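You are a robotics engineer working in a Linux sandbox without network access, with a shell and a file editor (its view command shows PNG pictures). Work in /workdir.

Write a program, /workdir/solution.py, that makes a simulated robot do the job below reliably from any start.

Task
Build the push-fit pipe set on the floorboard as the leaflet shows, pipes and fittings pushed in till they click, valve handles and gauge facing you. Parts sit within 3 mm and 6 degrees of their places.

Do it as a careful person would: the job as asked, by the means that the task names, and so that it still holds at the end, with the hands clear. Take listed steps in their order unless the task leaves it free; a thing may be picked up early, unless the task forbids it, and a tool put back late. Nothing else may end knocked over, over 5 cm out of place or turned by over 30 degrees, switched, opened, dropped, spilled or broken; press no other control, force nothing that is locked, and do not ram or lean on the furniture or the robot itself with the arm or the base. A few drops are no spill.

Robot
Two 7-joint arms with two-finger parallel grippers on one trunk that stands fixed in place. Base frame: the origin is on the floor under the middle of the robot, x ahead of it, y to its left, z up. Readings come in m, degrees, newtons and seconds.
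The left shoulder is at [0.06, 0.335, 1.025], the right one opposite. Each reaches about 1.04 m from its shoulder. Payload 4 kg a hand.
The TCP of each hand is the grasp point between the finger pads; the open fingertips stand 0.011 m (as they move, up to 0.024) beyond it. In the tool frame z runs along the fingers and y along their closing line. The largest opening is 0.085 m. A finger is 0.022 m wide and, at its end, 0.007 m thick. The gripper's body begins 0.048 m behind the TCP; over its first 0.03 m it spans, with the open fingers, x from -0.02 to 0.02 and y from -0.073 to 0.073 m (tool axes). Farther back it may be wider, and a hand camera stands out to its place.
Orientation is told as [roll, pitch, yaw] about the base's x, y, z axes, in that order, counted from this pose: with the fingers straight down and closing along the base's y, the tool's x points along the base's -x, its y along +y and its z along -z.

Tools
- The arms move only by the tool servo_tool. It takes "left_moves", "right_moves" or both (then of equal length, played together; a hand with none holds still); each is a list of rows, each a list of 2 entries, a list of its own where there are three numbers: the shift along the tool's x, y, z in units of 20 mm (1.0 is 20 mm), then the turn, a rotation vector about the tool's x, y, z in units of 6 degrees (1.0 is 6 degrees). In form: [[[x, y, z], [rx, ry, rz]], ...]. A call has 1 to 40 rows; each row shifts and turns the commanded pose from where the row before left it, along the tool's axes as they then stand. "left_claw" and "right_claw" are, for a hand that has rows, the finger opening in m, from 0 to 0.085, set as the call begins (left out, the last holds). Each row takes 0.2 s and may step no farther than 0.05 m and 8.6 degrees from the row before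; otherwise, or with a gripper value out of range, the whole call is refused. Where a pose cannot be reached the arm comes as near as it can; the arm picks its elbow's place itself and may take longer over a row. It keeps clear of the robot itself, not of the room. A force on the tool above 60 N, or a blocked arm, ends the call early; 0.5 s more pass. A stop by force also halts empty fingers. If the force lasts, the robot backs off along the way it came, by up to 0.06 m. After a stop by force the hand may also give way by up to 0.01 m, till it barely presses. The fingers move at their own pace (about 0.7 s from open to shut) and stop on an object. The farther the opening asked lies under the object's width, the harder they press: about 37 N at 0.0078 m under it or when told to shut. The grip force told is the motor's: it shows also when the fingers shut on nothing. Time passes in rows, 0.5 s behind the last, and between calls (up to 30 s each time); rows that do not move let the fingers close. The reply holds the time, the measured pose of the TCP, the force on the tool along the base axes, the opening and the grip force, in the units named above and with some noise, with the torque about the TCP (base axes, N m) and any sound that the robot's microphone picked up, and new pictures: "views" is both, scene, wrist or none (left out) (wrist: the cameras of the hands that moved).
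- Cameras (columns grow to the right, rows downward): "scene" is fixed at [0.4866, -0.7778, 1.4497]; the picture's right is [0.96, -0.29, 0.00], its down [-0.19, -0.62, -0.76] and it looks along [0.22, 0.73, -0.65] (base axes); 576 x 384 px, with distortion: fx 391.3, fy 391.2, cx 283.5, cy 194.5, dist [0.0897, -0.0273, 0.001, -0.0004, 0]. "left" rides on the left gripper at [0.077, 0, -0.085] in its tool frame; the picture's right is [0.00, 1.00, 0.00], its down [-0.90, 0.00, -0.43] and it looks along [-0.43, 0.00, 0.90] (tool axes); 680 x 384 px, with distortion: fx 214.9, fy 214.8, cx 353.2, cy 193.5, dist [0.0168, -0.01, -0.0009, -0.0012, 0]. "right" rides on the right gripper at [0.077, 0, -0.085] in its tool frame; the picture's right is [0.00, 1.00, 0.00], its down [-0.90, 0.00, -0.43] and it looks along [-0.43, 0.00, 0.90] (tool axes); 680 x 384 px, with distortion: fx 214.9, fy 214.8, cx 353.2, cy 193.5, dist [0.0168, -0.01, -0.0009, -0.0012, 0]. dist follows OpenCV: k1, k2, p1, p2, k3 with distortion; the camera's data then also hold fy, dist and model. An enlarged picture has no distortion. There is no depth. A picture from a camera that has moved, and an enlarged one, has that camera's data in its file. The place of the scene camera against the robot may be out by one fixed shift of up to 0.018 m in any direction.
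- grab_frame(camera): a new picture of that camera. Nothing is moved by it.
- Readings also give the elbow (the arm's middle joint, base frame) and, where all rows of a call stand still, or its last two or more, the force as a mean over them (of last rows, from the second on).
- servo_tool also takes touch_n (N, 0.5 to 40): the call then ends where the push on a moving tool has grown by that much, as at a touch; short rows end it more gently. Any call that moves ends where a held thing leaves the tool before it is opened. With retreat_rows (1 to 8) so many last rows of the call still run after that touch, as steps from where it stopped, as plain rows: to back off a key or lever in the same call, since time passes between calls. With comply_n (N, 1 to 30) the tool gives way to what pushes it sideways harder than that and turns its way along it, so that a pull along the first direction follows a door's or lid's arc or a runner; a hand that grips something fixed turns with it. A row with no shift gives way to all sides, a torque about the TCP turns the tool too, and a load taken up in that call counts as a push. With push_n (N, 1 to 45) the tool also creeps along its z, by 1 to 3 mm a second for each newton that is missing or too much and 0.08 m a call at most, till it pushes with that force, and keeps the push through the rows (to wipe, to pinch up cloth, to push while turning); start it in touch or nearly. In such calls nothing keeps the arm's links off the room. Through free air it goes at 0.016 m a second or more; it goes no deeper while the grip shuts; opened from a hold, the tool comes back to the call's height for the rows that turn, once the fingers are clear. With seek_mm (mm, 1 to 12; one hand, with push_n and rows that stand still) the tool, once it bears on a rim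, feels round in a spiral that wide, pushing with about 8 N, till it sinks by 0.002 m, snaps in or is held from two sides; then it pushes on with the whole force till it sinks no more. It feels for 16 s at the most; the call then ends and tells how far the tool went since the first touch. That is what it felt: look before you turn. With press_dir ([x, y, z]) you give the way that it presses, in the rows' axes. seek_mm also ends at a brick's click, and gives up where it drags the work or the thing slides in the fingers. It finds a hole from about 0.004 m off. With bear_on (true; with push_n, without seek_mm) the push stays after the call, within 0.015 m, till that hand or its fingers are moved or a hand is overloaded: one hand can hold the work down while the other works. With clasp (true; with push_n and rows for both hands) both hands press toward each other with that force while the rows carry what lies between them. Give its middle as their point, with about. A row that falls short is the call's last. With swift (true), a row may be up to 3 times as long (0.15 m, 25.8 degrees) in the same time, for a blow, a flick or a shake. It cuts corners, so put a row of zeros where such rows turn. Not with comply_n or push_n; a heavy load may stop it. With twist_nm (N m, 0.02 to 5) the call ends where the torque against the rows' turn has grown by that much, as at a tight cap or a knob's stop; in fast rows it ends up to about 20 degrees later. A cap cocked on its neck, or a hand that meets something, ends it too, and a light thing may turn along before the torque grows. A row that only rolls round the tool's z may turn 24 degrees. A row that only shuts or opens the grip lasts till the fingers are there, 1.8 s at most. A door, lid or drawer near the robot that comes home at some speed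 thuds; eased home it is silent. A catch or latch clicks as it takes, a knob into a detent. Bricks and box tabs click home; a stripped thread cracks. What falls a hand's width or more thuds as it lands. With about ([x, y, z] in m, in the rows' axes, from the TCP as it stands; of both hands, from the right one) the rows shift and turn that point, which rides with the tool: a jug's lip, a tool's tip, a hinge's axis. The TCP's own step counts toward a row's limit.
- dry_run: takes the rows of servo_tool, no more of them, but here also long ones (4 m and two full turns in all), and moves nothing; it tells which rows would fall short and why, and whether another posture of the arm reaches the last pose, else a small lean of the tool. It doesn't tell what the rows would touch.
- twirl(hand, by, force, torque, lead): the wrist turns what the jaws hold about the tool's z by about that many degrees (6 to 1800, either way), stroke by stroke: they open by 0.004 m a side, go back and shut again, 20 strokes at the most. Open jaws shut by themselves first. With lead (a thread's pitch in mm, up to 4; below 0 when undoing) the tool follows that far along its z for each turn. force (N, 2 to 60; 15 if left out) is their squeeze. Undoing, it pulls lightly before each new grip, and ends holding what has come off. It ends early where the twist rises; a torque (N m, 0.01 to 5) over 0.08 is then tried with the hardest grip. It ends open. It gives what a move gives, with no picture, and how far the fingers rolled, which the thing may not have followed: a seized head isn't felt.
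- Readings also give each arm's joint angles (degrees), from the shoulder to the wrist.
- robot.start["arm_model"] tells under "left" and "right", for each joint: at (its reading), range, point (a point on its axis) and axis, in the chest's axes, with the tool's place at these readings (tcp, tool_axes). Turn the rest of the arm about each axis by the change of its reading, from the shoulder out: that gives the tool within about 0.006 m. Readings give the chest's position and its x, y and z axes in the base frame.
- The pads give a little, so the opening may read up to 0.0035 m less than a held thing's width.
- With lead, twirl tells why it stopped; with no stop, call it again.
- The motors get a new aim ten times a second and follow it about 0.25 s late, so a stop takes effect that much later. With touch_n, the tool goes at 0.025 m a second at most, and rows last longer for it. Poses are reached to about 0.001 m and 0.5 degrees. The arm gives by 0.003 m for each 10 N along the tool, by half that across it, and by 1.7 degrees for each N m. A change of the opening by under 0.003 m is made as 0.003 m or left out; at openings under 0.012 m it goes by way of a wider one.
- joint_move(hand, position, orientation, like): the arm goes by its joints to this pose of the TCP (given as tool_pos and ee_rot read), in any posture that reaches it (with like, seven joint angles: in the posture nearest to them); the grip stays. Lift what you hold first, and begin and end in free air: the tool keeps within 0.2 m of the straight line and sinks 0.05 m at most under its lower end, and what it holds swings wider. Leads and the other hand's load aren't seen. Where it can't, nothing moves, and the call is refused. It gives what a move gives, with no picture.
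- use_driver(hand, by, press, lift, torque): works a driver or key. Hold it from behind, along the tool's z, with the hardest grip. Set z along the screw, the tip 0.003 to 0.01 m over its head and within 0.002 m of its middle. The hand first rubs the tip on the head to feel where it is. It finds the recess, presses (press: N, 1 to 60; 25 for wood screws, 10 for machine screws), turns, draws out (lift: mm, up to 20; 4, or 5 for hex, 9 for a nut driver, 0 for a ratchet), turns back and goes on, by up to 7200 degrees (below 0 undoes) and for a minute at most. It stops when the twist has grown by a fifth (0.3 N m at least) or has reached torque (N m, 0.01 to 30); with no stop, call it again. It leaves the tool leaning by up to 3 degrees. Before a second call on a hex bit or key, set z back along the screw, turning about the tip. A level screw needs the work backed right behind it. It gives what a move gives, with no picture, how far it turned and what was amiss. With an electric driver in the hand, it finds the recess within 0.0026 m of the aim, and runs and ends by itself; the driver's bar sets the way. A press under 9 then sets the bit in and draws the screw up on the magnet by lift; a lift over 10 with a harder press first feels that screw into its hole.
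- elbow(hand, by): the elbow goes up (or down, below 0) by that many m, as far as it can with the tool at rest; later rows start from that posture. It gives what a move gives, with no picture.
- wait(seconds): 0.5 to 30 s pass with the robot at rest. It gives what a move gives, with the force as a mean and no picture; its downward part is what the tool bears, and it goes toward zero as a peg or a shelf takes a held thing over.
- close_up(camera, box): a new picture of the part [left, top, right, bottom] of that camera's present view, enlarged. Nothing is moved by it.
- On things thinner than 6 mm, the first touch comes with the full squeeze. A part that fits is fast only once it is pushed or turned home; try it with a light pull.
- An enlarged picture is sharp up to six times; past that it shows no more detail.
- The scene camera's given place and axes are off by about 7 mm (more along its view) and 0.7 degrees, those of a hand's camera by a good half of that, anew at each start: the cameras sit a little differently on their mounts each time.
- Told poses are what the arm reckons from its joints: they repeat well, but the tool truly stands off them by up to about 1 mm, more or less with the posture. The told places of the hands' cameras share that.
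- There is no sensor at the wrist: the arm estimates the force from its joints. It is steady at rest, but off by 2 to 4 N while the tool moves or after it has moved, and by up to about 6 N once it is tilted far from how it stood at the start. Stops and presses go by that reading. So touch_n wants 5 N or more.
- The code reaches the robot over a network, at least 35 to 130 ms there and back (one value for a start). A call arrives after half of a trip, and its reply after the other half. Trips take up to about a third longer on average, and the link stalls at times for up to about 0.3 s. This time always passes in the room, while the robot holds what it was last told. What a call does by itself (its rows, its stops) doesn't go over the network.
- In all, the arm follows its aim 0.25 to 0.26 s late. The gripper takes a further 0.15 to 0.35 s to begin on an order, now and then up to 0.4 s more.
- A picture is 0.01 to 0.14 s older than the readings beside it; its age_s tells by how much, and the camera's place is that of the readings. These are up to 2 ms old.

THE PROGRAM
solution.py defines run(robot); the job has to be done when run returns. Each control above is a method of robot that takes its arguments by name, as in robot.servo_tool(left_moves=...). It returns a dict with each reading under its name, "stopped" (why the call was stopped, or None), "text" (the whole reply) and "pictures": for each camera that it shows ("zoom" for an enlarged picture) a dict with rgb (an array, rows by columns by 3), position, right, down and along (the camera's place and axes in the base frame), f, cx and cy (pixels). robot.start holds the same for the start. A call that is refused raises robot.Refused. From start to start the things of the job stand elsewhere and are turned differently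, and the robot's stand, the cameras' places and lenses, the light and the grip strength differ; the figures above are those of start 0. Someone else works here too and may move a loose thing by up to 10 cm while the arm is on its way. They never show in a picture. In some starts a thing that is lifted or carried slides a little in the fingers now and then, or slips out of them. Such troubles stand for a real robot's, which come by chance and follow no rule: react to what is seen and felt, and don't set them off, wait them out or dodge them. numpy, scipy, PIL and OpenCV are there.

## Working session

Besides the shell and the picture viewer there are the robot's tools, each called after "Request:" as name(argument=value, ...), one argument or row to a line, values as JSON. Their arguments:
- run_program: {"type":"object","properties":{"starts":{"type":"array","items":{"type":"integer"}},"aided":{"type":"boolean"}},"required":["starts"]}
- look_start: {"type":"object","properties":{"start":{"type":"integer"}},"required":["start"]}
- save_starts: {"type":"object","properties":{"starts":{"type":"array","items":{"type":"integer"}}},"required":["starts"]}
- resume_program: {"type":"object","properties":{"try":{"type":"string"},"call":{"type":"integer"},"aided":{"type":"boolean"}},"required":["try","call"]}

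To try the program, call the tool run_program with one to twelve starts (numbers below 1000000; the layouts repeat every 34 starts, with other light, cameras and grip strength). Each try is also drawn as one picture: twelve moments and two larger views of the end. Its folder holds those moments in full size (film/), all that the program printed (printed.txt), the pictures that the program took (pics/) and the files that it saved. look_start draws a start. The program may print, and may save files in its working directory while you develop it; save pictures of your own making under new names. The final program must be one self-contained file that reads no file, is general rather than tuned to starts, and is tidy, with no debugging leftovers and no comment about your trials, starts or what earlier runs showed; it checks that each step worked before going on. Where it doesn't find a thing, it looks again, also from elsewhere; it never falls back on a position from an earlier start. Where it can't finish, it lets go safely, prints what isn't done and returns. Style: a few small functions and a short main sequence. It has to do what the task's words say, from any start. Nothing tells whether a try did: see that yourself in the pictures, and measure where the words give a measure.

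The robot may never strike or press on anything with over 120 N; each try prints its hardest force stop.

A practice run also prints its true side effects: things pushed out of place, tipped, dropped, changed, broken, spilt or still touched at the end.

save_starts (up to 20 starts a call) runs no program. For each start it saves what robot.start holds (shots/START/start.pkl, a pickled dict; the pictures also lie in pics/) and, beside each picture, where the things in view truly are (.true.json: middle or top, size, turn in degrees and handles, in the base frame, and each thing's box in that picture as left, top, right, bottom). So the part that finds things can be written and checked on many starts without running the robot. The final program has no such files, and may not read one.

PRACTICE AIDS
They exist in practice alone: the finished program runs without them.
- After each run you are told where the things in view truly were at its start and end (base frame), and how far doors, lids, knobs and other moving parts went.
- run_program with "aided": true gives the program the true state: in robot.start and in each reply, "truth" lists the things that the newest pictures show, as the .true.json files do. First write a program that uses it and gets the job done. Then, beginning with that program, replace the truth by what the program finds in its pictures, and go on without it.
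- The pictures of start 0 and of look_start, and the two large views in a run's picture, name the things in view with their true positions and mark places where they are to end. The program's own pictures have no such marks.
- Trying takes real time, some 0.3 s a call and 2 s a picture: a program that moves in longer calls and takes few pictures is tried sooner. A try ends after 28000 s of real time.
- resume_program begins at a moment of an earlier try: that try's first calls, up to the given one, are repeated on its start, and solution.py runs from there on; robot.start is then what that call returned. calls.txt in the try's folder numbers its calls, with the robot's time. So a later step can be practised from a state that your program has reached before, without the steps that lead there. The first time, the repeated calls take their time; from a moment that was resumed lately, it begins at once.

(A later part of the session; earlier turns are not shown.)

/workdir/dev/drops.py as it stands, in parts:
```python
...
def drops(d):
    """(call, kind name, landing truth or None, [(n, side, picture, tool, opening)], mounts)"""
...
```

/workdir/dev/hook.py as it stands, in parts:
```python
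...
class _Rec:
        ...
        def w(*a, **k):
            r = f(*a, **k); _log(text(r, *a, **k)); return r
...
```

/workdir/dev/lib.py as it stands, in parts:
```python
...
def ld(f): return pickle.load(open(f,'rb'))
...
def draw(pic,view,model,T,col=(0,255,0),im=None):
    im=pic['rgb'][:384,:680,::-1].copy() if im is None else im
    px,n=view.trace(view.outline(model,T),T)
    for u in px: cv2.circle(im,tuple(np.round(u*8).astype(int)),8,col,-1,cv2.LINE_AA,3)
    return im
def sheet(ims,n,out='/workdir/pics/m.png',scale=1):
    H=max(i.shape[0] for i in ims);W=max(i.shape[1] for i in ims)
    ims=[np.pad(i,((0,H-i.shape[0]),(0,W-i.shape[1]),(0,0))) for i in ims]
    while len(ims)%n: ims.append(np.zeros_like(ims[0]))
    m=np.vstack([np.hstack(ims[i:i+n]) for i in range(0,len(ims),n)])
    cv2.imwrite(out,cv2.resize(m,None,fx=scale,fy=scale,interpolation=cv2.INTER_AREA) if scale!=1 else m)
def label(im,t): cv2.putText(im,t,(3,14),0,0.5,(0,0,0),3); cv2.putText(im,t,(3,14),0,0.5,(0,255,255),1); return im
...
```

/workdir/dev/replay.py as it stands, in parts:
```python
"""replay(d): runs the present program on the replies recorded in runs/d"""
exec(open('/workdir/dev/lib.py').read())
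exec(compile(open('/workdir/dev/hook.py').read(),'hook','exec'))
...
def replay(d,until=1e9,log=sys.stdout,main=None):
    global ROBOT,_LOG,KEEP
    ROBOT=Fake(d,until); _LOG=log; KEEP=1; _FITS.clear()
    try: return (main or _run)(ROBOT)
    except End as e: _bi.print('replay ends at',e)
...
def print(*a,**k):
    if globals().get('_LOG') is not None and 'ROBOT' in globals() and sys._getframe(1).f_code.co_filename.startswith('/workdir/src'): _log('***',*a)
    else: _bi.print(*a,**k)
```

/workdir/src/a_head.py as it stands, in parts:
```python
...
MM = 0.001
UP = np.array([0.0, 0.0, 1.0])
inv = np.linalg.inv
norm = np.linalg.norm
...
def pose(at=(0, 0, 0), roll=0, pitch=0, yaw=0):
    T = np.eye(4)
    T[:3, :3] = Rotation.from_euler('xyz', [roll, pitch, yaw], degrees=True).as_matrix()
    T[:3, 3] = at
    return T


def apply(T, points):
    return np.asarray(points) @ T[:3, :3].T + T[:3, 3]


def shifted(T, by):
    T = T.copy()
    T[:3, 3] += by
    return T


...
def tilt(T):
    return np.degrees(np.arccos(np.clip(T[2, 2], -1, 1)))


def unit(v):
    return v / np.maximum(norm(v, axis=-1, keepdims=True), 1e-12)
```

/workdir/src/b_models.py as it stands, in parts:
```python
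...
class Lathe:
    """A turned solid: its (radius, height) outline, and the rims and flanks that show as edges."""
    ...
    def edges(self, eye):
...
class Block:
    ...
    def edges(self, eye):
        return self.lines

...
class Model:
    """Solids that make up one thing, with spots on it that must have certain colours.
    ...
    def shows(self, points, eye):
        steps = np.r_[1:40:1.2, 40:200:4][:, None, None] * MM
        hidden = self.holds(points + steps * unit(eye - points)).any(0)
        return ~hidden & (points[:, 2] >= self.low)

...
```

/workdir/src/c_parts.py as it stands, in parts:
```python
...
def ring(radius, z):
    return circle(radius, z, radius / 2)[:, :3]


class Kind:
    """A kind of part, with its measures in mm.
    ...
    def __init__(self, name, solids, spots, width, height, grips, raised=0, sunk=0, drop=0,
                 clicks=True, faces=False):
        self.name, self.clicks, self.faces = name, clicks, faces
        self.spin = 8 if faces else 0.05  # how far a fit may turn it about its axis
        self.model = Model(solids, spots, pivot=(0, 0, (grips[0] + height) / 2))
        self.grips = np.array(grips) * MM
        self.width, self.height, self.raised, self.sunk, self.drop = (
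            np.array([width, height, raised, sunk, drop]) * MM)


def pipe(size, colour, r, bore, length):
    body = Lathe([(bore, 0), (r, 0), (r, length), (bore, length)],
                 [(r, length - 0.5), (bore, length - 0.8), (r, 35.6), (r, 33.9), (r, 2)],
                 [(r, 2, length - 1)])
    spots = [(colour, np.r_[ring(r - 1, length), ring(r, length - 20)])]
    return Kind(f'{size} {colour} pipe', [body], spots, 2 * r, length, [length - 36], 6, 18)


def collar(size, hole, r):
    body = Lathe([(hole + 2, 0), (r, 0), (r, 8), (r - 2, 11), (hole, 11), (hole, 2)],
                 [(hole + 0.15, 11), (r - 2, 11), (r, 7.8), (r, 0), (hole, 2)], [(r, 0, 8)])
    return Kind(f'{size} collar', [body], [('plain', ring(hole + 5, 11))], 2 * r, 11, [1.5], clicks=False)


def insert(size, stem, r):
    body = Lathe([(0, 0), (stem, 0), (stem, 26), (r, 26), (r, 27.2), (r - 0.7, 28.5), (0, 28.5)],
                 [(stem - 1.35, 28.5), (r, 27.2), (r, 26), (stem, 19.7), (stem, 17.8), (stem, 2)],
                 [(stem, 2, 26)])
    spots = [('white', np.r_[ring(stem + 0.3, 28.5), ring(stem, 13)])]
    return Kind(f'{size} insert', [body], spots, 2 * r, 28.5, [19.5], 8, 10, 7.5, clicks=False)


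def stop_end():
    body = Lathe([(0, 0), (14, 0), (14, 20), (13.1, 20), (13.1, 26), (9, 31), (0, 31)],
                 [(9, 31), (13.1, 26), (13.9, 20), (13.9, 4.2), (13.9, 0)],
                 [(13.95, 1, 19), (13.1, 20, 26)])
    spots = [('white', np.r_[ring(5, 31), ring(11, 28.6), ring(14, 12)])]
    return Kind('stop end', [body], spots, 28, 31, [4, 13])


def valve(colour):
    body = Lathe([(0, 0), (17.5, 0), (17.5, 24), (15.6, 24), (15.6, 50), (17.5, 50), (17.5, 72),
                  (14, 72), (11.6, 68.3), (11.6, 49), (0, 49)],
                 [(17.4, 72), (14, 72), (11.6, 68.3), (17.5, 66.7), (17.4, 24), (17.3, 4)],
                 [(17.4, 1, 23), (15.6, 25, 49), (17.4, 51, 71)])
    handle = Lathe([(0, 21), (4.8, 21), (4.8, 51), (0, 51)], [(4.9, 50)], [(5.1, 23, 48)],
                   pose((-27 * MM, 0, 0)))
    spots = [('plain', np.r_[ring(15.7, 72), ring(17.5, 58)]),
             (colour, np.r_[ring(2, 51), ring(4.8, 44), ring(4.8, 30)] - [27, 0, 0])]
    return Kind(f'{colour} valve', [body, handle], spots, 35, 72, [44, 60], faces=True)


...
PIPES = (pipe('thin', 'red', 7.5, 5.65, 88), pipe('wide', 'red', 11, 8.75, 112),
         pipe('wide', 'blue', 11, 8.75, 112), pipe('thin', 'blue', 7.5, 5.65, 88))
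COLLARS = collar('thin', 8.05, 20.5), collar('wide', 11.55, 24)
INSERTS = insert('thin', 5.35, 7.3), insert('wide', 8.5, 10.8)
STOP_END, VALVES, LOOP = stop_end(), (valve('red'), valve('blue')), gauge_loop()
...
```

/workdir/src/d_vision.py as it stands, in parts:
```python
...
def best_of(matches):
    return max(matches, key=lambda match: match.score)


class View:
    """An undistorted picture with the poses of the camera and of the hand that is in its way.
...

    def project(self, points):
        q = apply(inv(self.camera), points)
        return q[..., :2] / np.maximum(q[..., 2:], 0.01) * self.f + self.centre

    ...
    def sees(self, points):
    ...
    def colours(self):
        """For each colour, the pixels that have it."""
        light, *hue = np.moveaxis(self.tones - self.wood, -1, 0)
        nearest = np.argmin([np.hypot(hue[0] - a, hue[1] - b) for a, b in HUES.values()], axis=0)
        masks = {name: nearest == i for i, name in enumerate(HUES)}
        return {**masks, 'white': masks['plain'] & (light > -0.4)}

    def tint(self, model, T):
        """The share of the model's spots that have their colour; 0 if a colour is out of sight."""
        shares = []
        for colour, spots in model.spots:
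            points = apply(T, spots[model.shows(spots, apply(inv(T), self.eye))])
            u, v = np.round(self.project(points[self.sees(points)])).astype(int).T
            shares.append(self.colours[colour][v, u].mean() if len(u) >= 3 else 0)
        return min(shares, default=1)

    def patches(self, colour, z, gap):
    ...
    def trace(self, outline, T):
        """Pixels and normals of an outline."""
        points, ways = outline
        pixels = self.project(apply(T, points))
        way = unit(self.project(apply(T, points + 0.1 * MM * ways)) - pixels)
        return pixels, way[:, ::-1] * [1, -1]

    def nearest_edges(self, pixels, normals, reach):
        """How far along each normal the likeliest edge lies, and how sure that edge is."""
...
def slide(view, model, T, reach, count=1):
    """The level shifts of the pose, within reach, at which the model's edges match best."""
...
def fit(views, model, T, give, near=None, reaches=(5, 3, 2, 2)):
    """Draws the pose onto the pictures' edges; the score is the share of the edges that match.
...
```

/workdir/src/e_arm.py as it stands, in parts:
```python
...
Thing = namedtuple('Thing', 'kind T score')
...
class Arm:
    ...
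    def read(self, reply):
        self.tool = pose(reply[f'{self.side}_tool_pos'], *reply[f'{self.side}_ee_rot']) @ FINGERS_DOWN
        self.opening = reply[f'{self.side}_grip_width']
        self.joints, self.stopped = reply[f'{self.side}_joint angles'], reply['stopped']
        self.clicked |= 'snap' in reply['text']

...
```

View /workdir/pics/m.png

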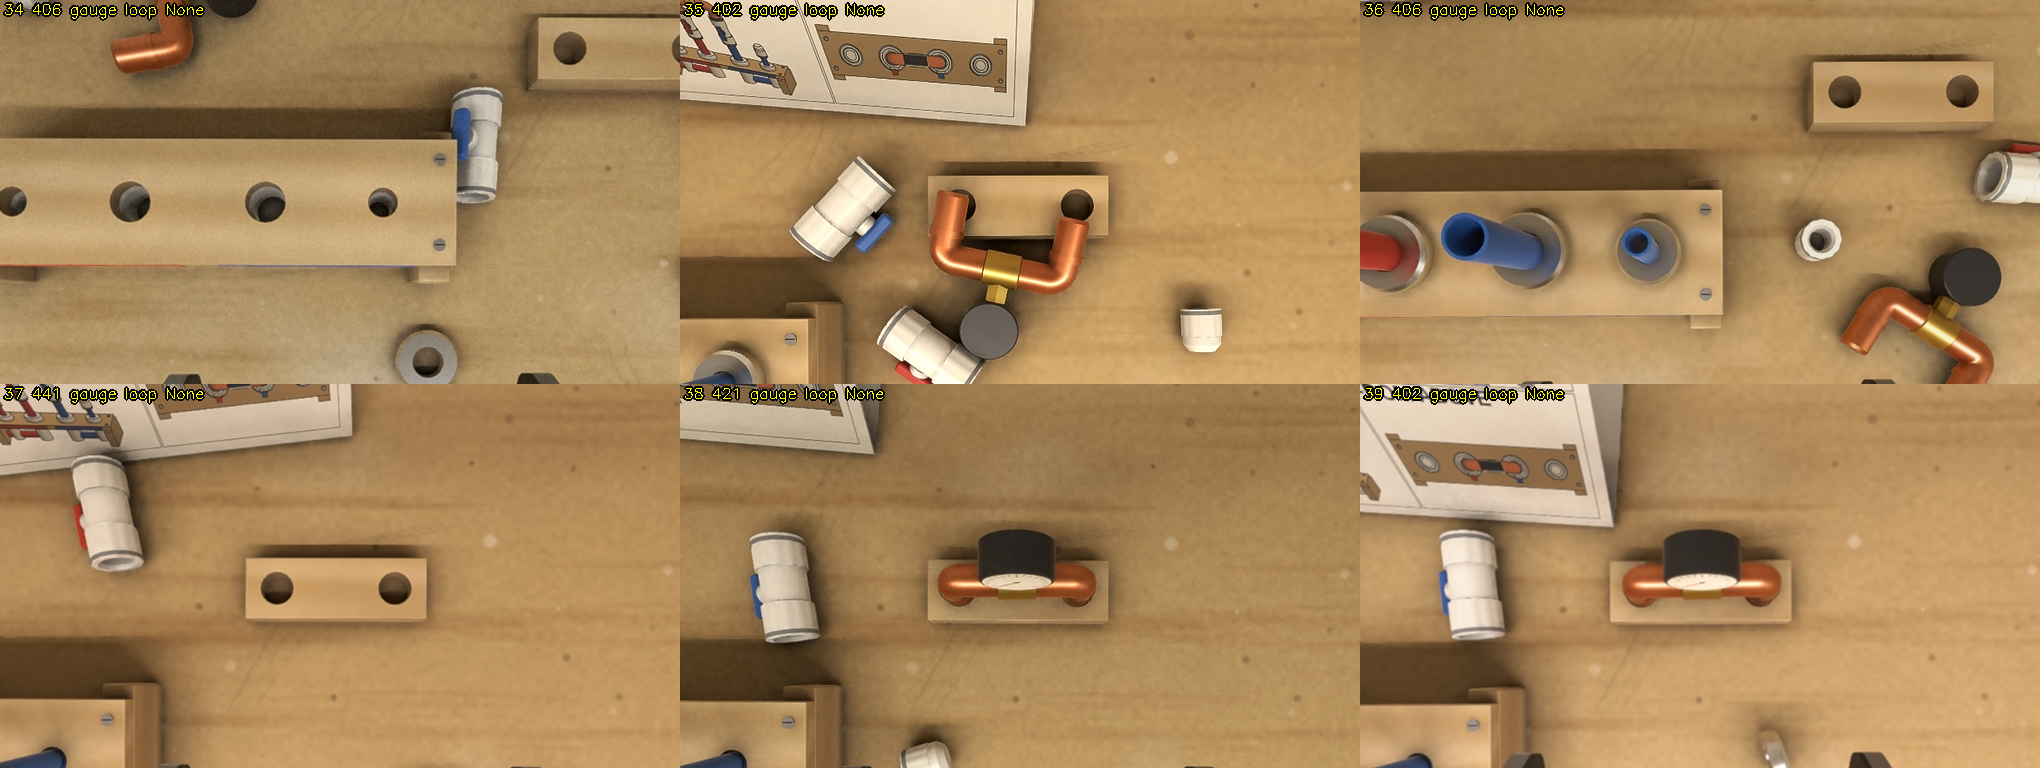

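```bash
cd /workdir && cp -r src dev/src_v1 && python3 - <<'E'
import re
p='/workdir/src/c_parts.py'; s=open(p).read()
a=s.index('def pipe('); b=s.index('HOLES = ')
s=s[:a]+'''def pipe(size, colour, r, bore, length):
    body = Lathe([(bore, 0), (r, 0), (r, length), (bore, length)],
                 [(r, length - 0.5), (bore, length - 0.8), (r, 35.6), (r, 33.9), (r, 0.5), (bore, 0.8)],
                 [(r, 1, length - 1)])
    spots = [(colour, np.r_[ring(r - 1, length), ring(r, length - 20), ring(r, 25)])]
    return Kind(f'{size} {colour} pipe', [body], spots, 2 * r, length, [length - 36], 6, 22)


def collar(size, hole, r):
    body = Lathe([(hole + 2, 0), (r, 0), (r, 8), (r - 2, 11), (hole, 11), (hole, 2)],
                 [(hole + 0.15, 11), (r - 2, 11), (r, 7.8), (r, 0), (hole, 2), (hole + 2, 0)], [(r, 0, 8)])
    spots = [('plain', np.r_[ring(hole + 5, 11), ring(hole + 5, 0), ring(r, 4)])]
    return Kind(f'{size} collar', [body], spots, 2 * r, 11, [1.5], clicks=False)


def insert(size, stem, r):
    body = Lathe([(0, 0), (stem - 1, 0), (stem, 2), (stem, 26), (r, 26), (r, 27.2), (r - 0.7, 28.5), (0, 28.5)],
                 [(stem - 1.35, 28.5), (r, 27.2), (r, 26), (stem, 19.7), (stem, 17.8), (stem - 1, 0)],
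                 [(stem, 2, 26)])
    spots = [('white', np.r_[ring(stem + 0.3, 28.5), ring(stem, 13), ring(2, 0)])]
    return Kind(f'{size} insert', [body], spots, 2 * r, 28.5, [19.5], 8, 8, 7.5, clicks=False)


def stop_end():
    body = Lathe([(0, 20), (8, 20), (8, 3), (10, 0), (14, 0), (14, 20), (13.1, 20), (13.1, 26), (9, 31), (0, 31)],
                 [(9, 31), (13.1, 26), (13.9, 20), (13.9, 4.2), (13.9, 1.2), (13.9, 0), (10, 0), (8, 3)],
                 [(13.95, 1, 19), (13.1, 20, 26)])
    spots = [('white', np.r_[ring(5, 31), ring(11, 28.6), ring(14, 12), ring(12, 0)])]
    return Kind('stop end', [body], spots, 28, 31, [4, 13])


def valve(colour):
    ends = [Lathe([(0, 0), (15.6, 0), (15.6, 14), (17.5, 14), (17.5, 36), (14, 36), (11.6, 32.3), (11.6, 13), (0, 13)],
                  [(17.4, 36), (14, 36), (11.6, 32.3), (17.5, 34.5), (17.5, 31.5), (17.4, 14)],
                  [(15.6, 0, 13), (17.4, 15, 35)], pose((0, 0, 36 * MM), pitch=pitch)) for pitch in (0, 180)]
    handle = Lathe([(0, 0), (4.8, 0), (4.8, 30), (0, 30)], [(4.5, 29.5), (4.5, 0.5)], [(5.1, 2, 28)],
                   pose((-27 * MM, 0, 21 * MM)))
    spots = [('plain', np.r_[ring(15.7, 72), ring(17.5, 58), ring(17.5, 14), ring(15.7, 0)]),
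             (colour, np.r_[ring(2, 51), ring(4.8, 44), ring(4.8, 28), ring(2, 21)] - [27, 0, 0])]
    return Kind(f'{colour} valve', [*ends, handle], spots, 35, 72, [44, 60], faces=True)


def gauge_loop():
    dial = pose((11 * MM, 0, 89 * MM), pitch=-90)
    gauge = Lathe([(0, 0), (21.3, 0), (21.3, 22), (0, 22)], [(21.2, 0), (19.1, 22)],
                  [(21.3, 1, 21)], dial)
    bar = Lathe([(0, 0), (11, 0), (11, 33), (12, 33), (12, 59), (11, 59), (11, 92), (0, 92)],
                [(11.5, 33), (11.5, 59)], [(10.8, 10, 32), (12.1, 33, 59), (10.8, 60, 82)],
                pose((0, 46 * MM, 45 * MM), roll=90))
    legs = [Lathe([(0, 0), (11, 0), (11, 26), (12, 26), (12, 29), (11, 29), (11, 45), (0, 45)],
                  [(12, 29), (11, 1)], [(10.95, 1, 26)], pose((0, y * MM, 0))) for y in (-43, 43)]
    spots = [('copper', [(x, y, 45 + z) for y in (-32, -22, 22, 32)
                         for x, z in ((-11, 0), (-7.8, 7.8), (0, 11), (7.8, 7.8), (11, 0))]),
             ('white', apply(dial, ring(11, 22) * MM) / MM), ('dark', apply(dial, ring(11, 0) * MM) / MM)]
    return Kind('gauge loop', [gauge, bar, *legs], spots, 43, 110, [68], 6, 14, faces=True)


'''+s[b:]
s=s.replace("""        self.grips = np.array(grips) * MM
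""","""        self.grips, self.middle = np.array(grips) * MM, UP * height / 2 * MM
        self.colour = spots[0][0].replace('white', 'plain')
""")
open(p,'w').write(s)
p='/workdir/src/d_vision.py'; s=open(p).read()
s=s.replace("""        return {**masks, 'white': masks['plain'] & (light > -0.4)}
""","""        return {**masks, 'white': masks['plain'] & (light > -0.4), 'dark': light < -0.4}
""")
s=s.replace('''        """The share of the model's spots that have their colour; 0 if a colour is out of sight."""''','''        """The share of the model's spots that have their colour; 0 if too few are in sight."""''')
s=s.replace("""            shares.append(self.colours[colour][v, u].mean() if len(u) >= 3 else 0)
        return min(shares, default=1)
""","""            if len(u) >= 3:
                shares.append(self.colours[colour][v, u].mean())
        return min(shares) if len(shares) >= min(2, len(model.spots)) else 0
""")
s=s.replace("""    def project(self, points):""","""    def coarse(self, scale):
        view = View.__new__(View)
        view.camera, view.eye, view.tool, view.opening = self.camera, self.eye, self.tool, self.opening
        view.tones = cv2.GaussianBlur(cv2.resize(self.tones, None, fx=scale, fy=scale, interpolation=cv2.INTER_AREA), (0, 0), 0.7)
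        view.f, view.centre, view.wood = self.f * scale, (self.centre + 0.5) * scale - 0.5, self.wood
        view.size = np.array(view.tones.shape[1::-1])
        return view

    def project(self, points):""")
open(p,'w').write(s)
E
cat > dev/h1.py <<'E'
def clump(views, kind, about):
    """The point near this one round which all the views show most of the kind's colour."""
    grid = about + np.stack(np.meshgrid(*[np.arange(-0.06, 0.061, 0.002)] * 2, np.arange(0.006, 0.1, 0.004), indexing='ij'), -1)
    hits = []
    for view in views:
        u, v = np.clip(np.round(view.project(grid)), 0, view.size - 1).astype(int).transpose(3, 0, 1, 2)
        hits.append(view.colours[kind.colour][v, u])
    solid = np.all(hits, axis=0).astype(np.float32)
    r = np.sqrt(kind.width * kind.height) / 0.002 / 3
    mass = cv2.GaussianBlur(solid, (0, 0), r) - cv2.GaussianBlur(solid, (0, 0), 3 * r)
    mass *= np.exp(-(norm((grid - about)[..., :2], axis=-1) / 0.06) ** 2)
    return grid.reshape(-1, 3)[mass.argmax()]


def attitudes(kind):
    if kind is LOOP:
        return [pose(pitch=pitch, yaw=yaw) for pitch in (-105, -85, -60, -30, 0, 30, 60, 85, 105) for yaw in range(0, 360, 12)]
    return [pose(), pose(pitch=180)] + [pose(pitch=pitch, yaw=yaw) for pitch in (25, 50, 70, 90) for yaw in range(0, 360, 12)]


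def facing(views, kind, T):
    spins = [T @ pose(yaw=yaw) for yaw in range(0, 360, 15)]
    return max(spins, key=lambda T: sum(view.tint(kind.model, T) for view in views))


def examine(views, kind, about):
    middle = clump(views, kind, about)
    size = max(kind.width, kind.height)
    coarse = [view.coarse(min(1, 60 / size * norm(view.eye - middle) / view.f)) for view in views]
    body = Model(kind.model.solids[:2]) if kind in VALVES else kind.model
    starts = [slide(coarse[0], body, shifted(R, middle - apply(R, kind.middle)), size * 0.4)[0] for R in attitudes(kind)]
    starts.sort(key=lambda start: -start.score)
    found = []
    give = (10, 10, 10, 15, 15, 15 if kind.faces else 0.05)
    for _, T in starts[:12]:
        ray = unit(apply(T, kind.middle) - views[0].eye)
        T = best_of(slide(coarse[1], body, shifted(T, ray * d), 0)[0]._replace(T=shifted(T, ray * d)) for d in np.arange(-0.02, 0.021, 0.005)).T
        T = fit(coarse, body, T, give, reaches=(4, 3, 2)).T
        if kind in VALVES:
            T = facing(views, kind, T)
        score, T = fit(views, kind.model, T, give)
        found.append(Thing(kind, T, score * min(1, max(view.tint(kind.model, T) for view in views) / 0.7)))
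    return sorted(found, key=lambda thing: -thing.score), middle
E
cat > dev/t10.py <<'E'
exec(open('/workdir/dev/replay.py').read()); exec(open('/workdir/dev/h1.py').read())
from multiprocessing import Pool
D=ld('/workdir/dev/drops.pk'); K={k.name:k for k in (*PIPES,*COLLARS,*INSERTS,STOP_END,*VALVES,LOOP)}
def one(d):
    cv2.setNumThreads(1)
    k=K[d['name']]; vs=[View(*l) for l in d['looks']]; t=d['truth']; t0=time.process_time()
    about=np.r_[t[0][:2]+np.random.RandomState(d['n']).uniform(-.01,.01,2),0.74]
    v=[vs[1],vs[2]]
    f,mid=examine(v,k,about); b=f[0]; c=apply(b.T,k.middle+([-0.007,0,0] if k in VALVES else 0))
    rival=next((g for g in f if g.T[:3,2]@b.T[:3,2]<0.95),None)
    txt='%d %d %-14s score %.2f tilt %3.0f true %3.0f err %s clump %s rival %s  %.1fs'%(d['s'],d['n'],k.name,b.score,tilt(b.T),t[2],np.round((c-t[0])*1000),np.round((mid-t[0])*1000),rival and '%.2f/%.0f'%(rival.score,tilt(rival.T)),time.process_time()-t0)
    im=label(draw(d['looks'][1][0],vs[1],k.model,b.T)[62:322,210:470].copy(),'%d %d %.2f'%(d['s'],d['n'],b.score))
    return txt,im,b.T
sel=[d for d in D if d['truth'] and (len(sys.argv)<2 or any(a in d['name'] for a in sys.argv[1].split(',')))]
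if __name__=='__main__':
    import os
    with Pool(os.cpu_count()) as p: R=p.map(one,sel)
    for r in R: print(r[0])
    sheet([r[1] for r in R if True],7); pickle.dump([(d,r[2]) for d,r in zip(sel,R)],open('/workdir/dev/dropfits.pk','wb'))
E
nproc; OMP_NUM_THREADS=1 python3 dev/t10.py
```

```text
2
34 49 thin red pipe  score 0.48 tilt  90 true  90 err [-3. -1.  1.] clump [10.  3.  2.] rival 0.43/79  1.2s
34 72 wide red pipe  score 0.60 tilt   2 true   0 err [-3. -0.  0.] clump [  2.   2. -24.] rival 0.35/180  1.4s
34 93 wide blue pipe score 0.77 tilt  90 true  90 err [-0.  0. -1.] clump [-4.  7. -5.] rival 0.57/89  1.4s
34 116 thin blue pipe score 0.52 tilt 180 true   0 err [-0. -0.  0.] clump [10.  5.  8.] rival 0.50/91  1.1s
34 138 thin collar    score 0.74 tilt   1 true   0 err [ 0. -0. -0.] clump [9. 6. 5.] rival 0.49/19  1.5s
34 162 wide collar    score 0.15 tilt  86 true   0 err [-12.  13.  20.] clump [-24.  33.  41.] rival 0.13/90  1.5s
34 185 wide collar    score 0.71 tilt   1 true   0 err [-0. -0. -0.] clump [-15.  -2.   1.] rival 0.45/22  1.6s
34 209 thin collar    score 0.74 tilt 180 true 180 err [0. 0. 0.] clump [15.  1.  1.] rival 0.52/7  1.5s
34 232 thin insert    score 0.74 tilt  85 true  85 err [-0.  0.  1.] clump [-1.  1.  8.] rival 0.49/102  0.9s
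34 256 wide insert    score 0.89 tilt 180 true 180 err [-1.  1.  0.] clump [-1. -0. -8.] rival 0.49/19  1.1s
34 280 wide insert    score 0.77 tilt  85 true  84 err [-0. -0.  1.] clump [-1. -1.  0.] rival 0.35/29  1.1s
35 235 thin insert    score 0.80 tilt  85 true  85 err [-0. -1.  2.] clump [1. 0. 0.] rival 0.38/42  0.9s
35 259 wide insert    score 0.84 tilt  47 true  47 err [-1.  0.  0.] clump [-4.  4.  3.] rival 0.59/22  1.1s
35 288 thin insert    score 0.88 tilt   6 true   0 err [0. 1. 1.] clump [-1.  0.  8.] rival None  0.9s
35 312 stop end       score 0.44 tilt  83 true   0 err [-68. -53.  13.] clump [-66. -62.  -9.] rival 0.16/29  1.3s
35 333 stop end       score 0.80 tilt  90 true  90 err [ 0.  0. -0.] clump [ 3.  1. -8.] rival 0.43/68  1.6s
35 356 red valve      score 0.68 tilt  89 true  90 err [-0. -0. -1.] clump [ 4. -3. -5.] rival 0.68/91  4.1s
35 379 blue valve     score 0.74 tilt  89 true  90 err [-1.  1. -1.] clump [ 6. -1. -1.] rival 0.74/91  4.1s
36 235 thin insert    score 0.92 tilt   6 true   0 err [0. 0. 1.] clump [ 1. -2. 12.] rival 0.80/23  0.9s
36 258 wide insert    score 0.67 tilt  63 true  63 err [-0. -1.  1.] clump [-2. -1. -1.] rival 0.39/30  1.1s
36 280 wide insert    score 0.78 tilt  57 true  57 err [ 1. -1. -0.] clump [ 1. -3.  0.] rival 0.60/37  1.1s
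36 319 stop end       score 0.76 tilt   1 true   0 err [-0. -1.  1.] clump [ 2.  0. -5.] rival 0.53/178  1.5s
36 343 stop end       score 0.86 tilt 180 true 180 err [-0. -1.  1.] clump [-0.  1.  7.] rival 0.62/2  1.5s
36 366 red valve      score 0.74 tilt 180 true   0 err [ 0. -1.  0.] clump [ 6.  1. 18.] rival 0.73/0  4.0s
37 137 thin collar    score 0.70 tilt   0 true   0 err [-0. -0.  1.] clump [11. -2.  5.] rival 0.49/18  1.5s
37 161 wide collar    score 0.12 tilt  86 true   0 err [-9. 17. 31.] clump [ 1. 35. 49.] rival 0.10/95  1.5s
37 184 wide collar    score 0.75 tilt   1 true   0 err [-0. -1.  1.] clump [-15.   2.   9.] rival 0.46/26  1.6s
37 208 thin collar    score 0.70 tilt   1 true   0 err [ 0. -0.  1.] clump [-10.   2.   5.] rival 0.47/20  1.4s
37 231 thin insert    score 0.72 tilt  86 true  85 err [0. 0. 0.] clump [-0. -0.  0.] rival 0.25/14  0.9s
37 256 wide insert    score 0.88 tilt   1 true   0 err [-1.  0.  0.] clump [-1. -0. 14.] rival None  1.1s
37 278 wide insert    score 0.85 tilt 179 true 180 err [-0.  1.  0.] clump [-0.  0. -8.] rival 0.61/7  1.1s
37 354 stop end       score 0.76 tilt   1 true   0 err [ 0. -0.  1.] clump [ 1.  1. -9.] rival 0.48/176  1.5s
37 377 stop end       score 0.84 tilt 179 true 180 err [-1.  1.  0.] clump [ 0.  0. -5.] rival 0.62/2  1.5s
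37 402 red valve      score 0.68 tilt  90 true  90 err [-1. -0.  1.] clump [-5. -6. -9.] rival 0.68/90  4.0s
38 138 thin collar    score 0.73 tilt   0 true   0 err [-0. -1.  0.] clump [-9.  0.  1.] rival 0.47/26  1.4s
38 162 wide collar    score 0.79 tilt   1 true   0 err [ 0.  0. -1.] clump [-14.  -3.   5.] rival 0.53/20  1.6s
38 185 wide collar    score 0.80 tilt   0 true   0 err [ 1. -0.  0.] clump [-15.  -2.   9.] rival 0.47/19  1.6s
38 210 thin collar    score 0.70 tilt   1 true   0 err [0. 0. 1.] clump [-12.   0.   9.] rival 0.47/18  1.5s
38 233 thin insert    score 0.80 tilt  30 true  32 err [ 1. -1.  1.] clump [ 1. -2.  4.] rival 0.66/26  0.9s
38 256 wide insert    score 0.81 tilt  72 true  72 err [ 0. -0. -0.] clump [-1. -0. -5.] rival 0.43/23  1.1s
38 280 wide insert    score 0.89 tilt  85 true  84 err [-0. -0. -1.] clump [ 1. -1.  0.] rival 0.36/51  1.1s
38 302 thin insert    score 0.85 tilt 180 true 180 err [-0. -1.  2.] clump [-1. -1. -8.] rival 0.62/11  0.9s
38 327 stop end       score 0.83 tilt  90 true  90 err [ 0.  1. -1.] clump [ 1.  2. -8.] rival 0.39/28  1.6s
38 349 stop end       score 0.78 tilt   1 true   0 err [ 1.  0. -0.] clump [ 0.  1. -9.] rival 0.48/178  1.6s
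38 374 red valve      score 0.72 tilt  91 true  90 err [0. 1. 1.] clump [-5. -3.  3.] rival 0.71/89  3.9s
38 398 blue valve     score 0.72 tilt  91 true  90 err [-2.  9. -1.] clump [ 3.  3. -2.] rival 0.72/89  4.1s
39 137 thin collar    score 0.71 tilt   1 true   0 err [ 0. -0.  0.] clump [ 9. -6.  5.] rival 0.44/24  1.4s
39 161 wide collar    score 0.79 tilt   1 true   0 err [1. 0. 1.] clump [  9. -17.   1.] rival 0.50/19  1.7s
39 186 wide collar    score 0.74 tilt   1 true   0 err [-0. -0.  0.] clump [-3. 14.  9.] rival 0.47/19  1.6s
39 209 thin collar    score 0.30 tilt  90 true  90 err [-1. -0.  2.] clump [-3. -1. 17.] rival 0.30/80  1.3s
39 232 thin insert    score 0.73 tilt  84 true  82 err [0. 0. 1.] clump [ 1.  1. -7.] rival 0.46/52  0.9s
39 256 wide insert    score 0.85 tilt  85 true  84 err [ 0.  1. -1.] clump [-3. -0.  0.] rival 0.40/51  1.1s
39 294 thin insert    score 0.93 tilt  23 true  24 err [-1.  1. -0.] clump [-5.  1. 11.] rival 0.53/179  0.9s
39 319 stop end       score 0.82 tilt 179 true 180 err [-0.  0.  1.] clump [ 2.  2. -3.] rival 0.61/2  1.5s
39 340 stop end       score 0.82 tilt 179 true 180 err [-0.  0.  0.] clump [2. 1. 1.] rival 0.60/2  1.5s
39 379 blue valve     score 0.68 tilt  90 true  90 err [-1.  0.  1.] clump [ 2. -3. -9.] rival 0.68/90  4.1s
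```

```bash
cd /workdir && cat > dev/t11.py <<'E'
exec(open('/workdir/dev/replay.py').read())
K={k.name:k for k in (*PIPES,*COLLARS,*INSERTS,STOP_END,*VALVES,LOOP)}
want=[tuple(map(int,a.split('/'))) for a in sys.argv[2:]]; ims=[]; c=int(sys.argv[1])
for d,T in ld('/workdir/dev/dropfits.pk'):
    if (d['s'],d['n']) in want:
        for i in (1,2):
            l=d['looks'][i]; ims.append(label(draw(l[0],View(*l),K[d['name']].model,T)[:,340-c:340+c].copy(),'%d %d'%(d['s'],d['n'])))
sheet(ims,4)
E
python3 dev/t11.py 210 34/49 34/162 39/209 35/379 38/398 38/327
```

```text
(no output)
```

View /workdir/pics/m.png

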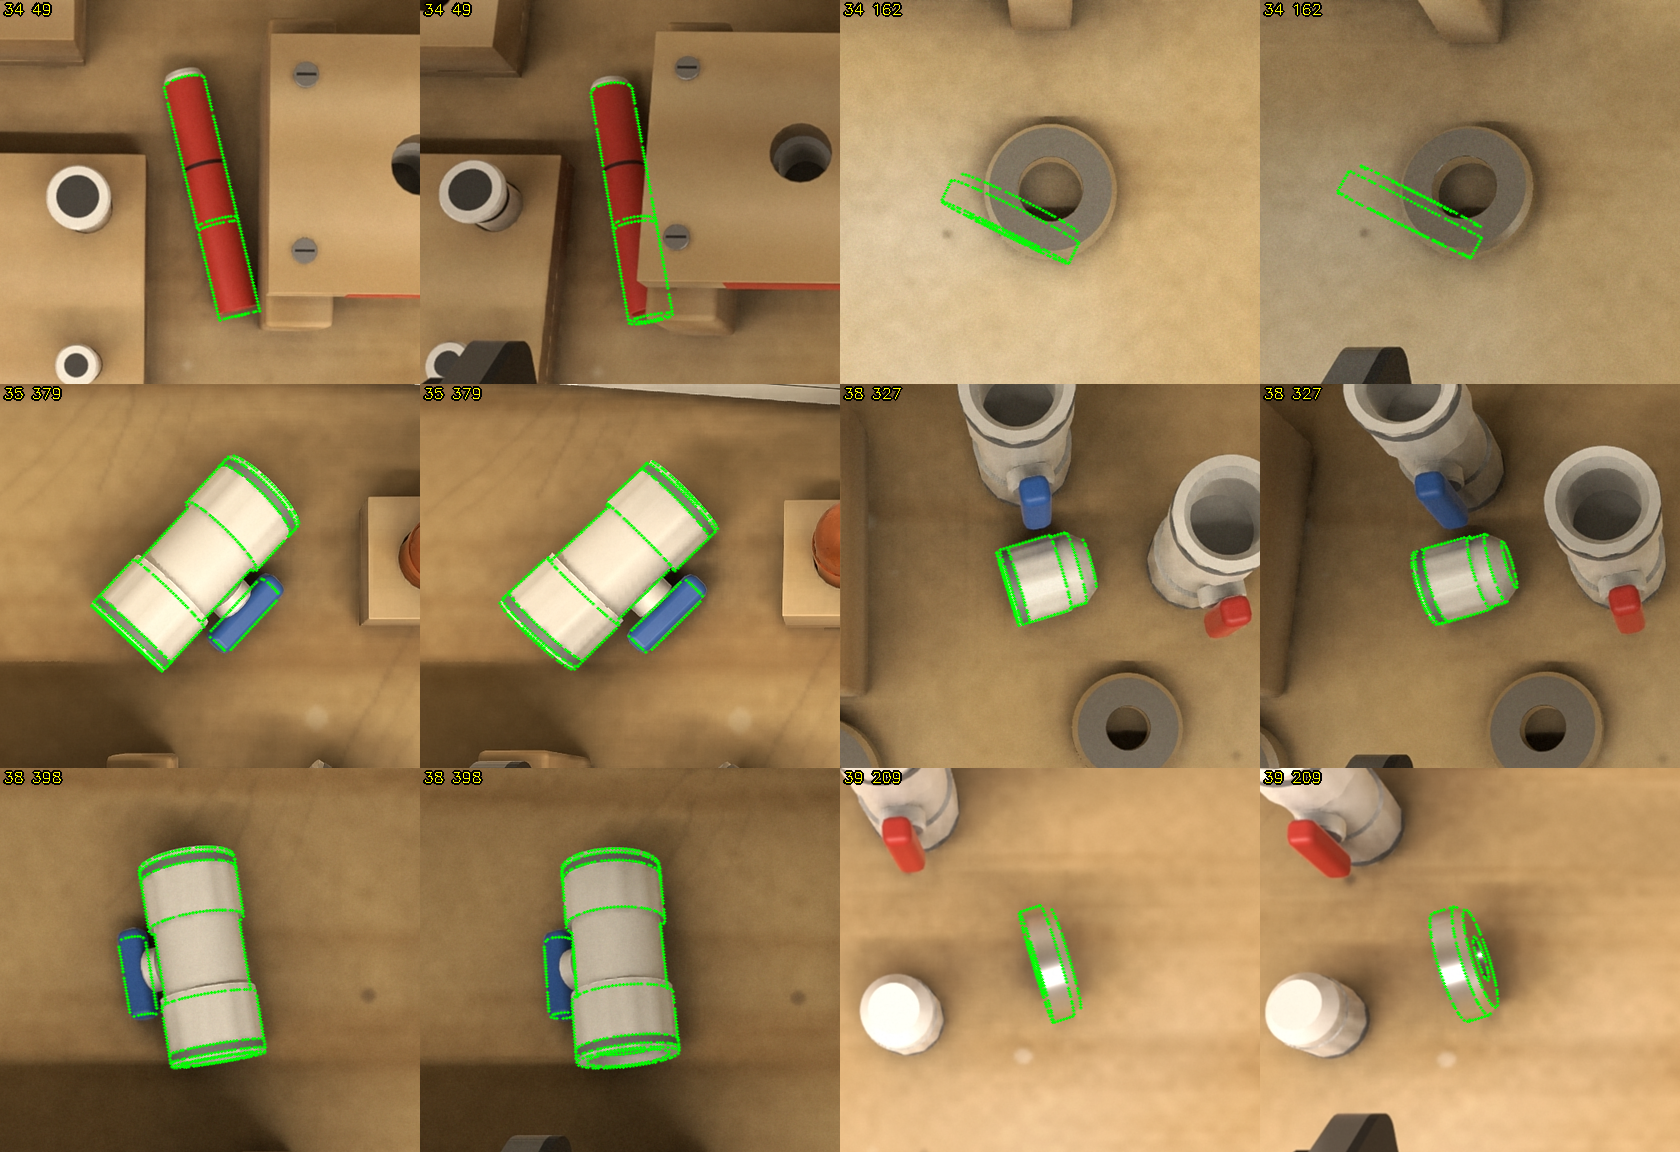

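```bash
cd /workdir && python3 - <<'E'
p='/workdir/src/c_parts.py'; s=open(p).read()
a=s.index('    ends = [Lathe('); b=s.index('    handle = Lathe')
s=s[:a]+'''    body = Lathe([(0, 23), (11.6, 23), (11.6, 3.7), (14, 0), (17.5, 0), (17.5, 24), (15.6, 24), (15.6, 50),
                  (17.5, 50), (17.5, 72), (14, 72), (11.6, 68.3), (11.6, 49), (0, 49)],
                 [(17.4, 72), (14, 72), (11.6, 68.3), (17.5, 70.5), (17.5, 67.5), (17.4, 50),
                  (17.4, 24), (17.5, 4.5), (17.5, 1.5), (11.6, 3.7), (14, 0), (17.4, 0)],
                 [(17.4, 1, 23), (15.6, 25, 49), (17.4, 51, 71)])
'''+s[b:]
s=s.replace("[*ends, handle]","[body, handle]")
s=s.replace("""[(r, length - 0.5), (bore, length - 0.8), (r, 35.6), (r, 33.9), (r, 0.5), (bore, 0.8)],
                 [(r, 1, length - 1)])""","""[(r, length - 0.5), (bore, length - 0.8), (r, 35.6), (r, 33.9), (r, 2.5), (r - 0.7, 0)],
                 [(r, 3, length - 1)])""")
open(p,'w').write(s)
p='/workdir/dev/h1.py'; s=open(p).read()
s=s.replace("kind.model.solids[:2]","kind.model.solids[:1]")
s=s.replace("""    return sorted(found, key=lambda thing: -thing.score), middle""","""    T = max(found, key=lambda thing: thing.score).T
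    for shift in (-2, 0, 2):
        score, F = fit(views, kind.model, T @ pose(2 * kind.middle + UP * shift * MM, roll=180), give)
        found.append(Thing(kind, F, score * min(1, max(view.tint(kind.model, F) for view in views) / 0.7)))
    return sorted(found, key=lambda thing: -thing.score), middle""")
open(p,'w').write(s)
E
cat > dev/refine2.py <<'E'
exec(open('/workdir/dev/lib.py').read())
K={k.name:k for k in (*PIPES,*COLLARS,*INSERTS,STOP_END,*VALVES,LOOP)}
def edges_of(m,eye):
    for si,s in enumerate(m.solids):
        es=s.edges(apply(inv(s.at),eye)); nr=len(getattr(s,'rims',[]))
        for k,e in enumerate(es):
            ei=k if k<nr or isinstance(s,Block) else nr+(k-nr)//2
            rad=unit(e[:,:3]*[1,1,0]); R=s.at[:3,:3]
            yield si,ei,apply(s.at,e[:,:3]),e[:,3:]@R.T,rad@R.T,np.tile(R[:,2],(len(e),1))
def refine(m,insts):
    rows=[]; keys={}
    def Kk(k): return keys.setdefault(k,len(keys))
    for run,(vs,T) in enumerate(insts):
        for vi,v in enumerate(vs):
            eye=apply(inv(T),v.eye)
            for si,ei,P,W,rad,ax in edges_of(m,eye):
                ok=m.shows(P,eye)&v.sees(apply(T,P))
                if ok.sum()<3: continue
                P,W,rad,ax=P[ok],W[ok],rad[ok],ax[ok]
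                px,n=v.trace((P,W),T); off,sure=v.nearest_edges(px,n,4)
                d=lambda D:((v.project(apply(T,P+D*1e-4))-px)*n).sum(1)*10
                cols={('r',si,ei):d(rad),('z',si,ei):d(ax)}
                for a in range(3):
                    e=np.eye(3)[a]; cols['s',si,a]=d(e); cols['p',run,a]=d(e); cols['v',run,vi,a]=d(e); cols['w',run,a]=d(np.cross(e,P-m.pivot)*17.45)
                ks=[Kk(k) for k in cols]; V=np.array(list(cols.values())).T
                rows.append((ks,V,off,sure))
    J=np.zeros((sum(len(r[2]) for r in rows),len(keys))); i=0
    for ks,V,off,_ in rows: J[i:i+len(off),ks]=V; i+=len(off)
    o=np.concatenate([r[2] for r in rows]); su=np.concatenate([r[3] for r in rows])
    pri=np.array([{'r':0.7,'z':0.7,'s':1,'p':2,'v':0.25,'w':1}[k[0]] if not (k[0]=='s' and k[1]==0) else 1e-3 for k in keys])
    x=np.zeros(len(keys))
    for it in range(8):
        r=o-J@x; w=su/(1+(r/(2 if it<3 else 0.7))**2)*0.2
        H=J.T*w@J+np.diag(1/pri**2); x=np.linalg.solve(H,J.T*w@o)
    sd=np.sqrt(np.diag(np.linalg.inv(H)))
    for si,s in enumerate(m.solids):
        if ('s',si,0) not in keys: continue
        print(' solid',si,'at',s.at[:3,3]*1000+[x[keys['s',si,a]] for a in range(3)])
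        if isinstance(s,Block): continue
        ds=[('rim',norm(r[0,:2])*1000,r[0,2]*1000) for r in s.rims]+[('flank',f[0]*1000,f[1]*1000) for f in s.flanks]
        for ei,(t,r,z) in enumerate(ds):
            if ('r',si,ei) not in keys: continue
            a,b=keys['r',si,ei],keys['z',si,ei]; sel=J[:,a]!=0
            print('   %s r %.1f->%.2f (%.2f) z %.1f->%.2f (%.2f) n %d good %.2f'%(t,r,r+x[a],sd[a],z,z+x[b],sd[b],sel.sum(),np.mean((su*(abs(o-J@x)<1))[sel])))
if __name__=='__main__':
    F=ld('/workdir/dev/dropfits.pk')
    for name in sys.argv[1:]:
        insts=[]
        for d,T in F:
            if name in d['name']:
                k=K[d['name']]; vs=[View(*l) for l in d['looks'][1:]]
                s,T=fit(vs,k.model,T,(3,3,3,3,3,3 if k.faces else 0.05))
                if s>0.55 and norm(apply(T,k.middle)-d['truth'][0])<0.012: insts.append((vs,T)); m=k.model
        print(name,len(insts)); refine(m,insts)
E
OMP_NUM_THREADS=1 python3 dev/t10.py | grep -E 'valve|pipe'; python3 dev/refine2.py valve 'stop end' 'wide insert' 'thin insert' 'thin collar' 'wide blue'
```

```text
34 49 thin red pipe  score 0.49 tilt  83 true  90 err [-2. -1. -4.] clump [10.  3.  2.] rival 0.44/88  1.2s
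34 72 wide red pipe  score 0.60 tilt   2 true   0 err [-3. -0.  0.] clump [  2.   2. -24.] rival 0.55/180  1.6s
34 93 wide blue pipe score 0.81 tilt  89 true  90 err [-0.  0. -1.] clump [-4.  7. -5.] rival 0.63/90  1.5s
34 116 thin blue pipe score 0.56 tilt  92 true   0 err [ 29. -10. -10.] clump [10.  5.  8.] rival 0.47/179  1.2s
35 356 red valve      score 0.72 tilt  90 true  90 err [-1.  0.  2.] clump [ 4. -3. -5.] rival 0.64/91  3.8s
35 379 blue valve     score 0.78 tilt  89 true  90 err [-1.  0. -0.] clump [ 6. -1. -1.] rival 0.70/91  3.6s
36 366 red valve      score 0.74 tilt   0 true   0 err [ 0. -1.  0.] clump [ 6.  1. 18.] rival 0.73/180  3.9s
37 402 red valve      score 0.74 tilt  90 true  90 err [-1. -1. -1.] clump [-5. -6. -9.] rival 0.67/90  3.7s
38 374 red valve      score 0.75 tilt  89 true  90 err [0. 1. 1.] clump [-5. -3.  3.] rival 0.67/91  3.6s
38 398 blue valve     score 0.76 tilt  90 true  90 err [-2.  9. -1.] clump [ 3.  3. -2.] rival 0.68/91  3.8s
39 379 blue valve     score 0.72 tilt  90 true  90 err [-1.  0.  1.] clump [ 2. -3. -9.] rival 0.64/90  4.0s
valve 7
 solid 0 at [-0. -0. -0.]
   rim r 17.4->17.47 (0.05) z 72.0->72.29 (0.20) n 1285 good 0.85
   rim r 14.0->14.03 (0.06) z 72.0->72.41 (0.21) n 484 good 0.70
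   rim r 11.6->11.56 (0.06) z 68.3->68.56 (0.24) n 208 good 0.88
   rim r 17.5->17.56 (0.06) z 70.5->70.23 (0.20) n 1131 good 0.74
   rim r 17.5->17.45 (0.05) z 67.5->67.10 (0.20) n 1053 good 0.84
   rim r 17.4->17.27 (0.06) z 50.0->50.15 (0.20) n 1154 good 0.64
   rim r 17.4->17.49 (0.06) z 24.0->24.21 (0.20) n 1074 good 0.76
   rim r 17.5->17.37 (0.07) z 4.5->4.26 (0.20) n 1024 good 0.79
   rim r 17.5->17.37 (0.07) z 1.5->1.22 (0.20) n 1023 good 0.79
   rim r 11.6->11.74 (0.47) z 3.7->3.30 (0.25) n 168 good 0.75
   rim r 14.0->14.14 (0.14) z 0.0->-0.08 (0.20) n 941 good 0.56
   rim r 17.4->17.27 (0.07) z 0.0->0.11 (0.20) n 1519 good 0.66
   flank r 17.4->17.46 (0.04) z 1.0->1.00 (0.70) n 750 good 0.84
   flank r 15.6->15.56 (0.04) z 25.0->25.00 (0.70) n 740 good 0.86
   flank r 17.4->17.45 (0.04) z 51.0->51.00 (0.70) n 714 good 0.85
 solid 1 at [-26.76   -0.051  21.391]
   rim r 4.5->5.04 (0.11) z 29.5->30.24 (0.46) n 314 good 0.28
   rim r 4.5->4.86 (0.15) z 0.5->-0.05 (0.45) n 352 good 0.39
   flank r 5.1->5.19 (0.05) z 2.0->2.00 (0.70) n 882 good 0.57
stop end 9
 solid 0 at [ 0. -0. -0.]
   rim r 9.0->9.01 (0.05) z 31.0->31.13 (0.24) n 663 good 0.70
   rim r 13.1->13.08 (0.03) z 26.0->26.06 (0.24) n 1207 good 0.84
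   rim r 13.9->14.03 (0.04) z 20.0->20.00 (0.25) n 1207 good 0.58
   rim r 13.9->14.02 (0.04) z 4.2->4.18 (0.24) n 1045 good 0.82
   rim r 13.9->13.84 (0.03) z 1.2->0.93 (0.24) n 1449 good 0.74
   rim r 13.9->13.83 (0.03) z 0.0->-0.02 (0.24) n 1515 good 0.82
   rim r 10.0->9.93 (0.04) z 0.0->-0.11 (0.25) n 728 good 0.78
   rim r 8.0->7.82 (0.04) z 3.0->3.11 (0.26) n 523 good 0.91
   flank r 13.9->13.93 (0.04) z 1.0->1.00 (0.70) n 810 good 0.82
   flank r 13.1->13.29 (0.11) z 20.0->20.00 (0.70) n 148 good 0.54
wide insert 10
 solid 0 at [-0. -0. -0.]
   rim r 7.2->7.08 (0.05) z 28.5->28.55 (0.26) n 804 good 0.97
   rim r 10.8->10.78 (0.04) z 27.2->27.32 (0.27) n 1264 good 0.62
   rim r 10.8->10.82 (0.04) z 26.0->25.88 (0.27) n 1145 good 0.79
   rim r 8.5->8.38 (0.07) z 19.7->19.76 (0.27) n 722 good 0.76
   rim r 8.5->8.45 (0.06) z 17.8->17.86 (0.27) n 741 good 0.83
   rim r 7.5->7.29 (0.06) z 0.0->-0.18 (0.27) n 745 good 0.82
   flank r 8.5->8.43 (0.03) z 2.0->2.00 (0.70) n 1050 good 0.82
thin insert 9
 solid 0 at [-0.  0. -0.]
   rim r 4.0->3.98 (0.05) z 28.5->28.55 (0.27) n 406 good 0.97
   rim r 7.3->7.24 (0.04) z 27.2->27.35 (0.28) n 828 good 0.61
   rim r 7.3->7.26 (0.04) z 26.0->25.86 (0.27) n 818 good 0.74
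   rim r 5.3->5.25 (0.08) z 19.7->19.70 (0.27) n 364 good 0.75
   rim r 5.3->5.36 (0.08) z 17.8->17.92 (0.27) n 383 good 0.71
   rim r 4.3->4.08 (0.10) z 0.0->-0.20 (0.28) n 361 good 0.55
   flank r 5.3->5.35 (0.03) z 2.0->2.00 (0.70) n 830 good 0.77
thin collar 7
 solid 0 at [-0.  0.  0.]
   rim r 8.2->8.19 (0.03) z 11.0->11.23 (0.31) n 840 good 0.86
   rim r 18.5->18.47 (0.03) z 11.0->10.92 (0.30) n 1746 good 0.90
   rim r 20.5->20.50 (0.03) z 7.8->7.36 (0.30) n 2087 good 0.65
   rim r 20.5->20.48 (0.04) z 0.0->0.09 (0.33) n 1286 good 0.55
   rim r 8.1->8.01 (0.05) z 2.0->2.47 (0.33) n 530 good 0.94
   rim r 10.1->9.60 (0.09) z 0.0->-0.25 (0.43) n 159 good 0.70
   flank r 20.5->20.48 (0.06) z 0.0->-0.00 (0.70) n 294 good 0.75
wide blue 1
 solid 0 at [-0. -0.  0.]
   rim r 11.0->10.75 (0.23) z 111.5->111.65 (0.33) n 124 good 0.79
   rim r 8.8->8.99 (0.52) z 111.2->111.80 (0.37) n 25 good 0.91
   rim r 11.0->11.11 (0.23) z 35.6->35.15 (0.31) n 99 good 0.76
   rim r 11.0->11.12 (0.27) z 33.9->33.73 (0.31) n 99 good 0.68
   rim r 11.0->10.86 (0.22) z 2.5->2.78 (0.32) n 99 good 0.83
   rim r 10.3->9.90 (0.30) z 0.0->-0.41 (0.33) n 79 good 0.88
   flank r 11.0->10.97 (0.05) z 3.0->3.00 (0.70) n 540 good 0.85
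```

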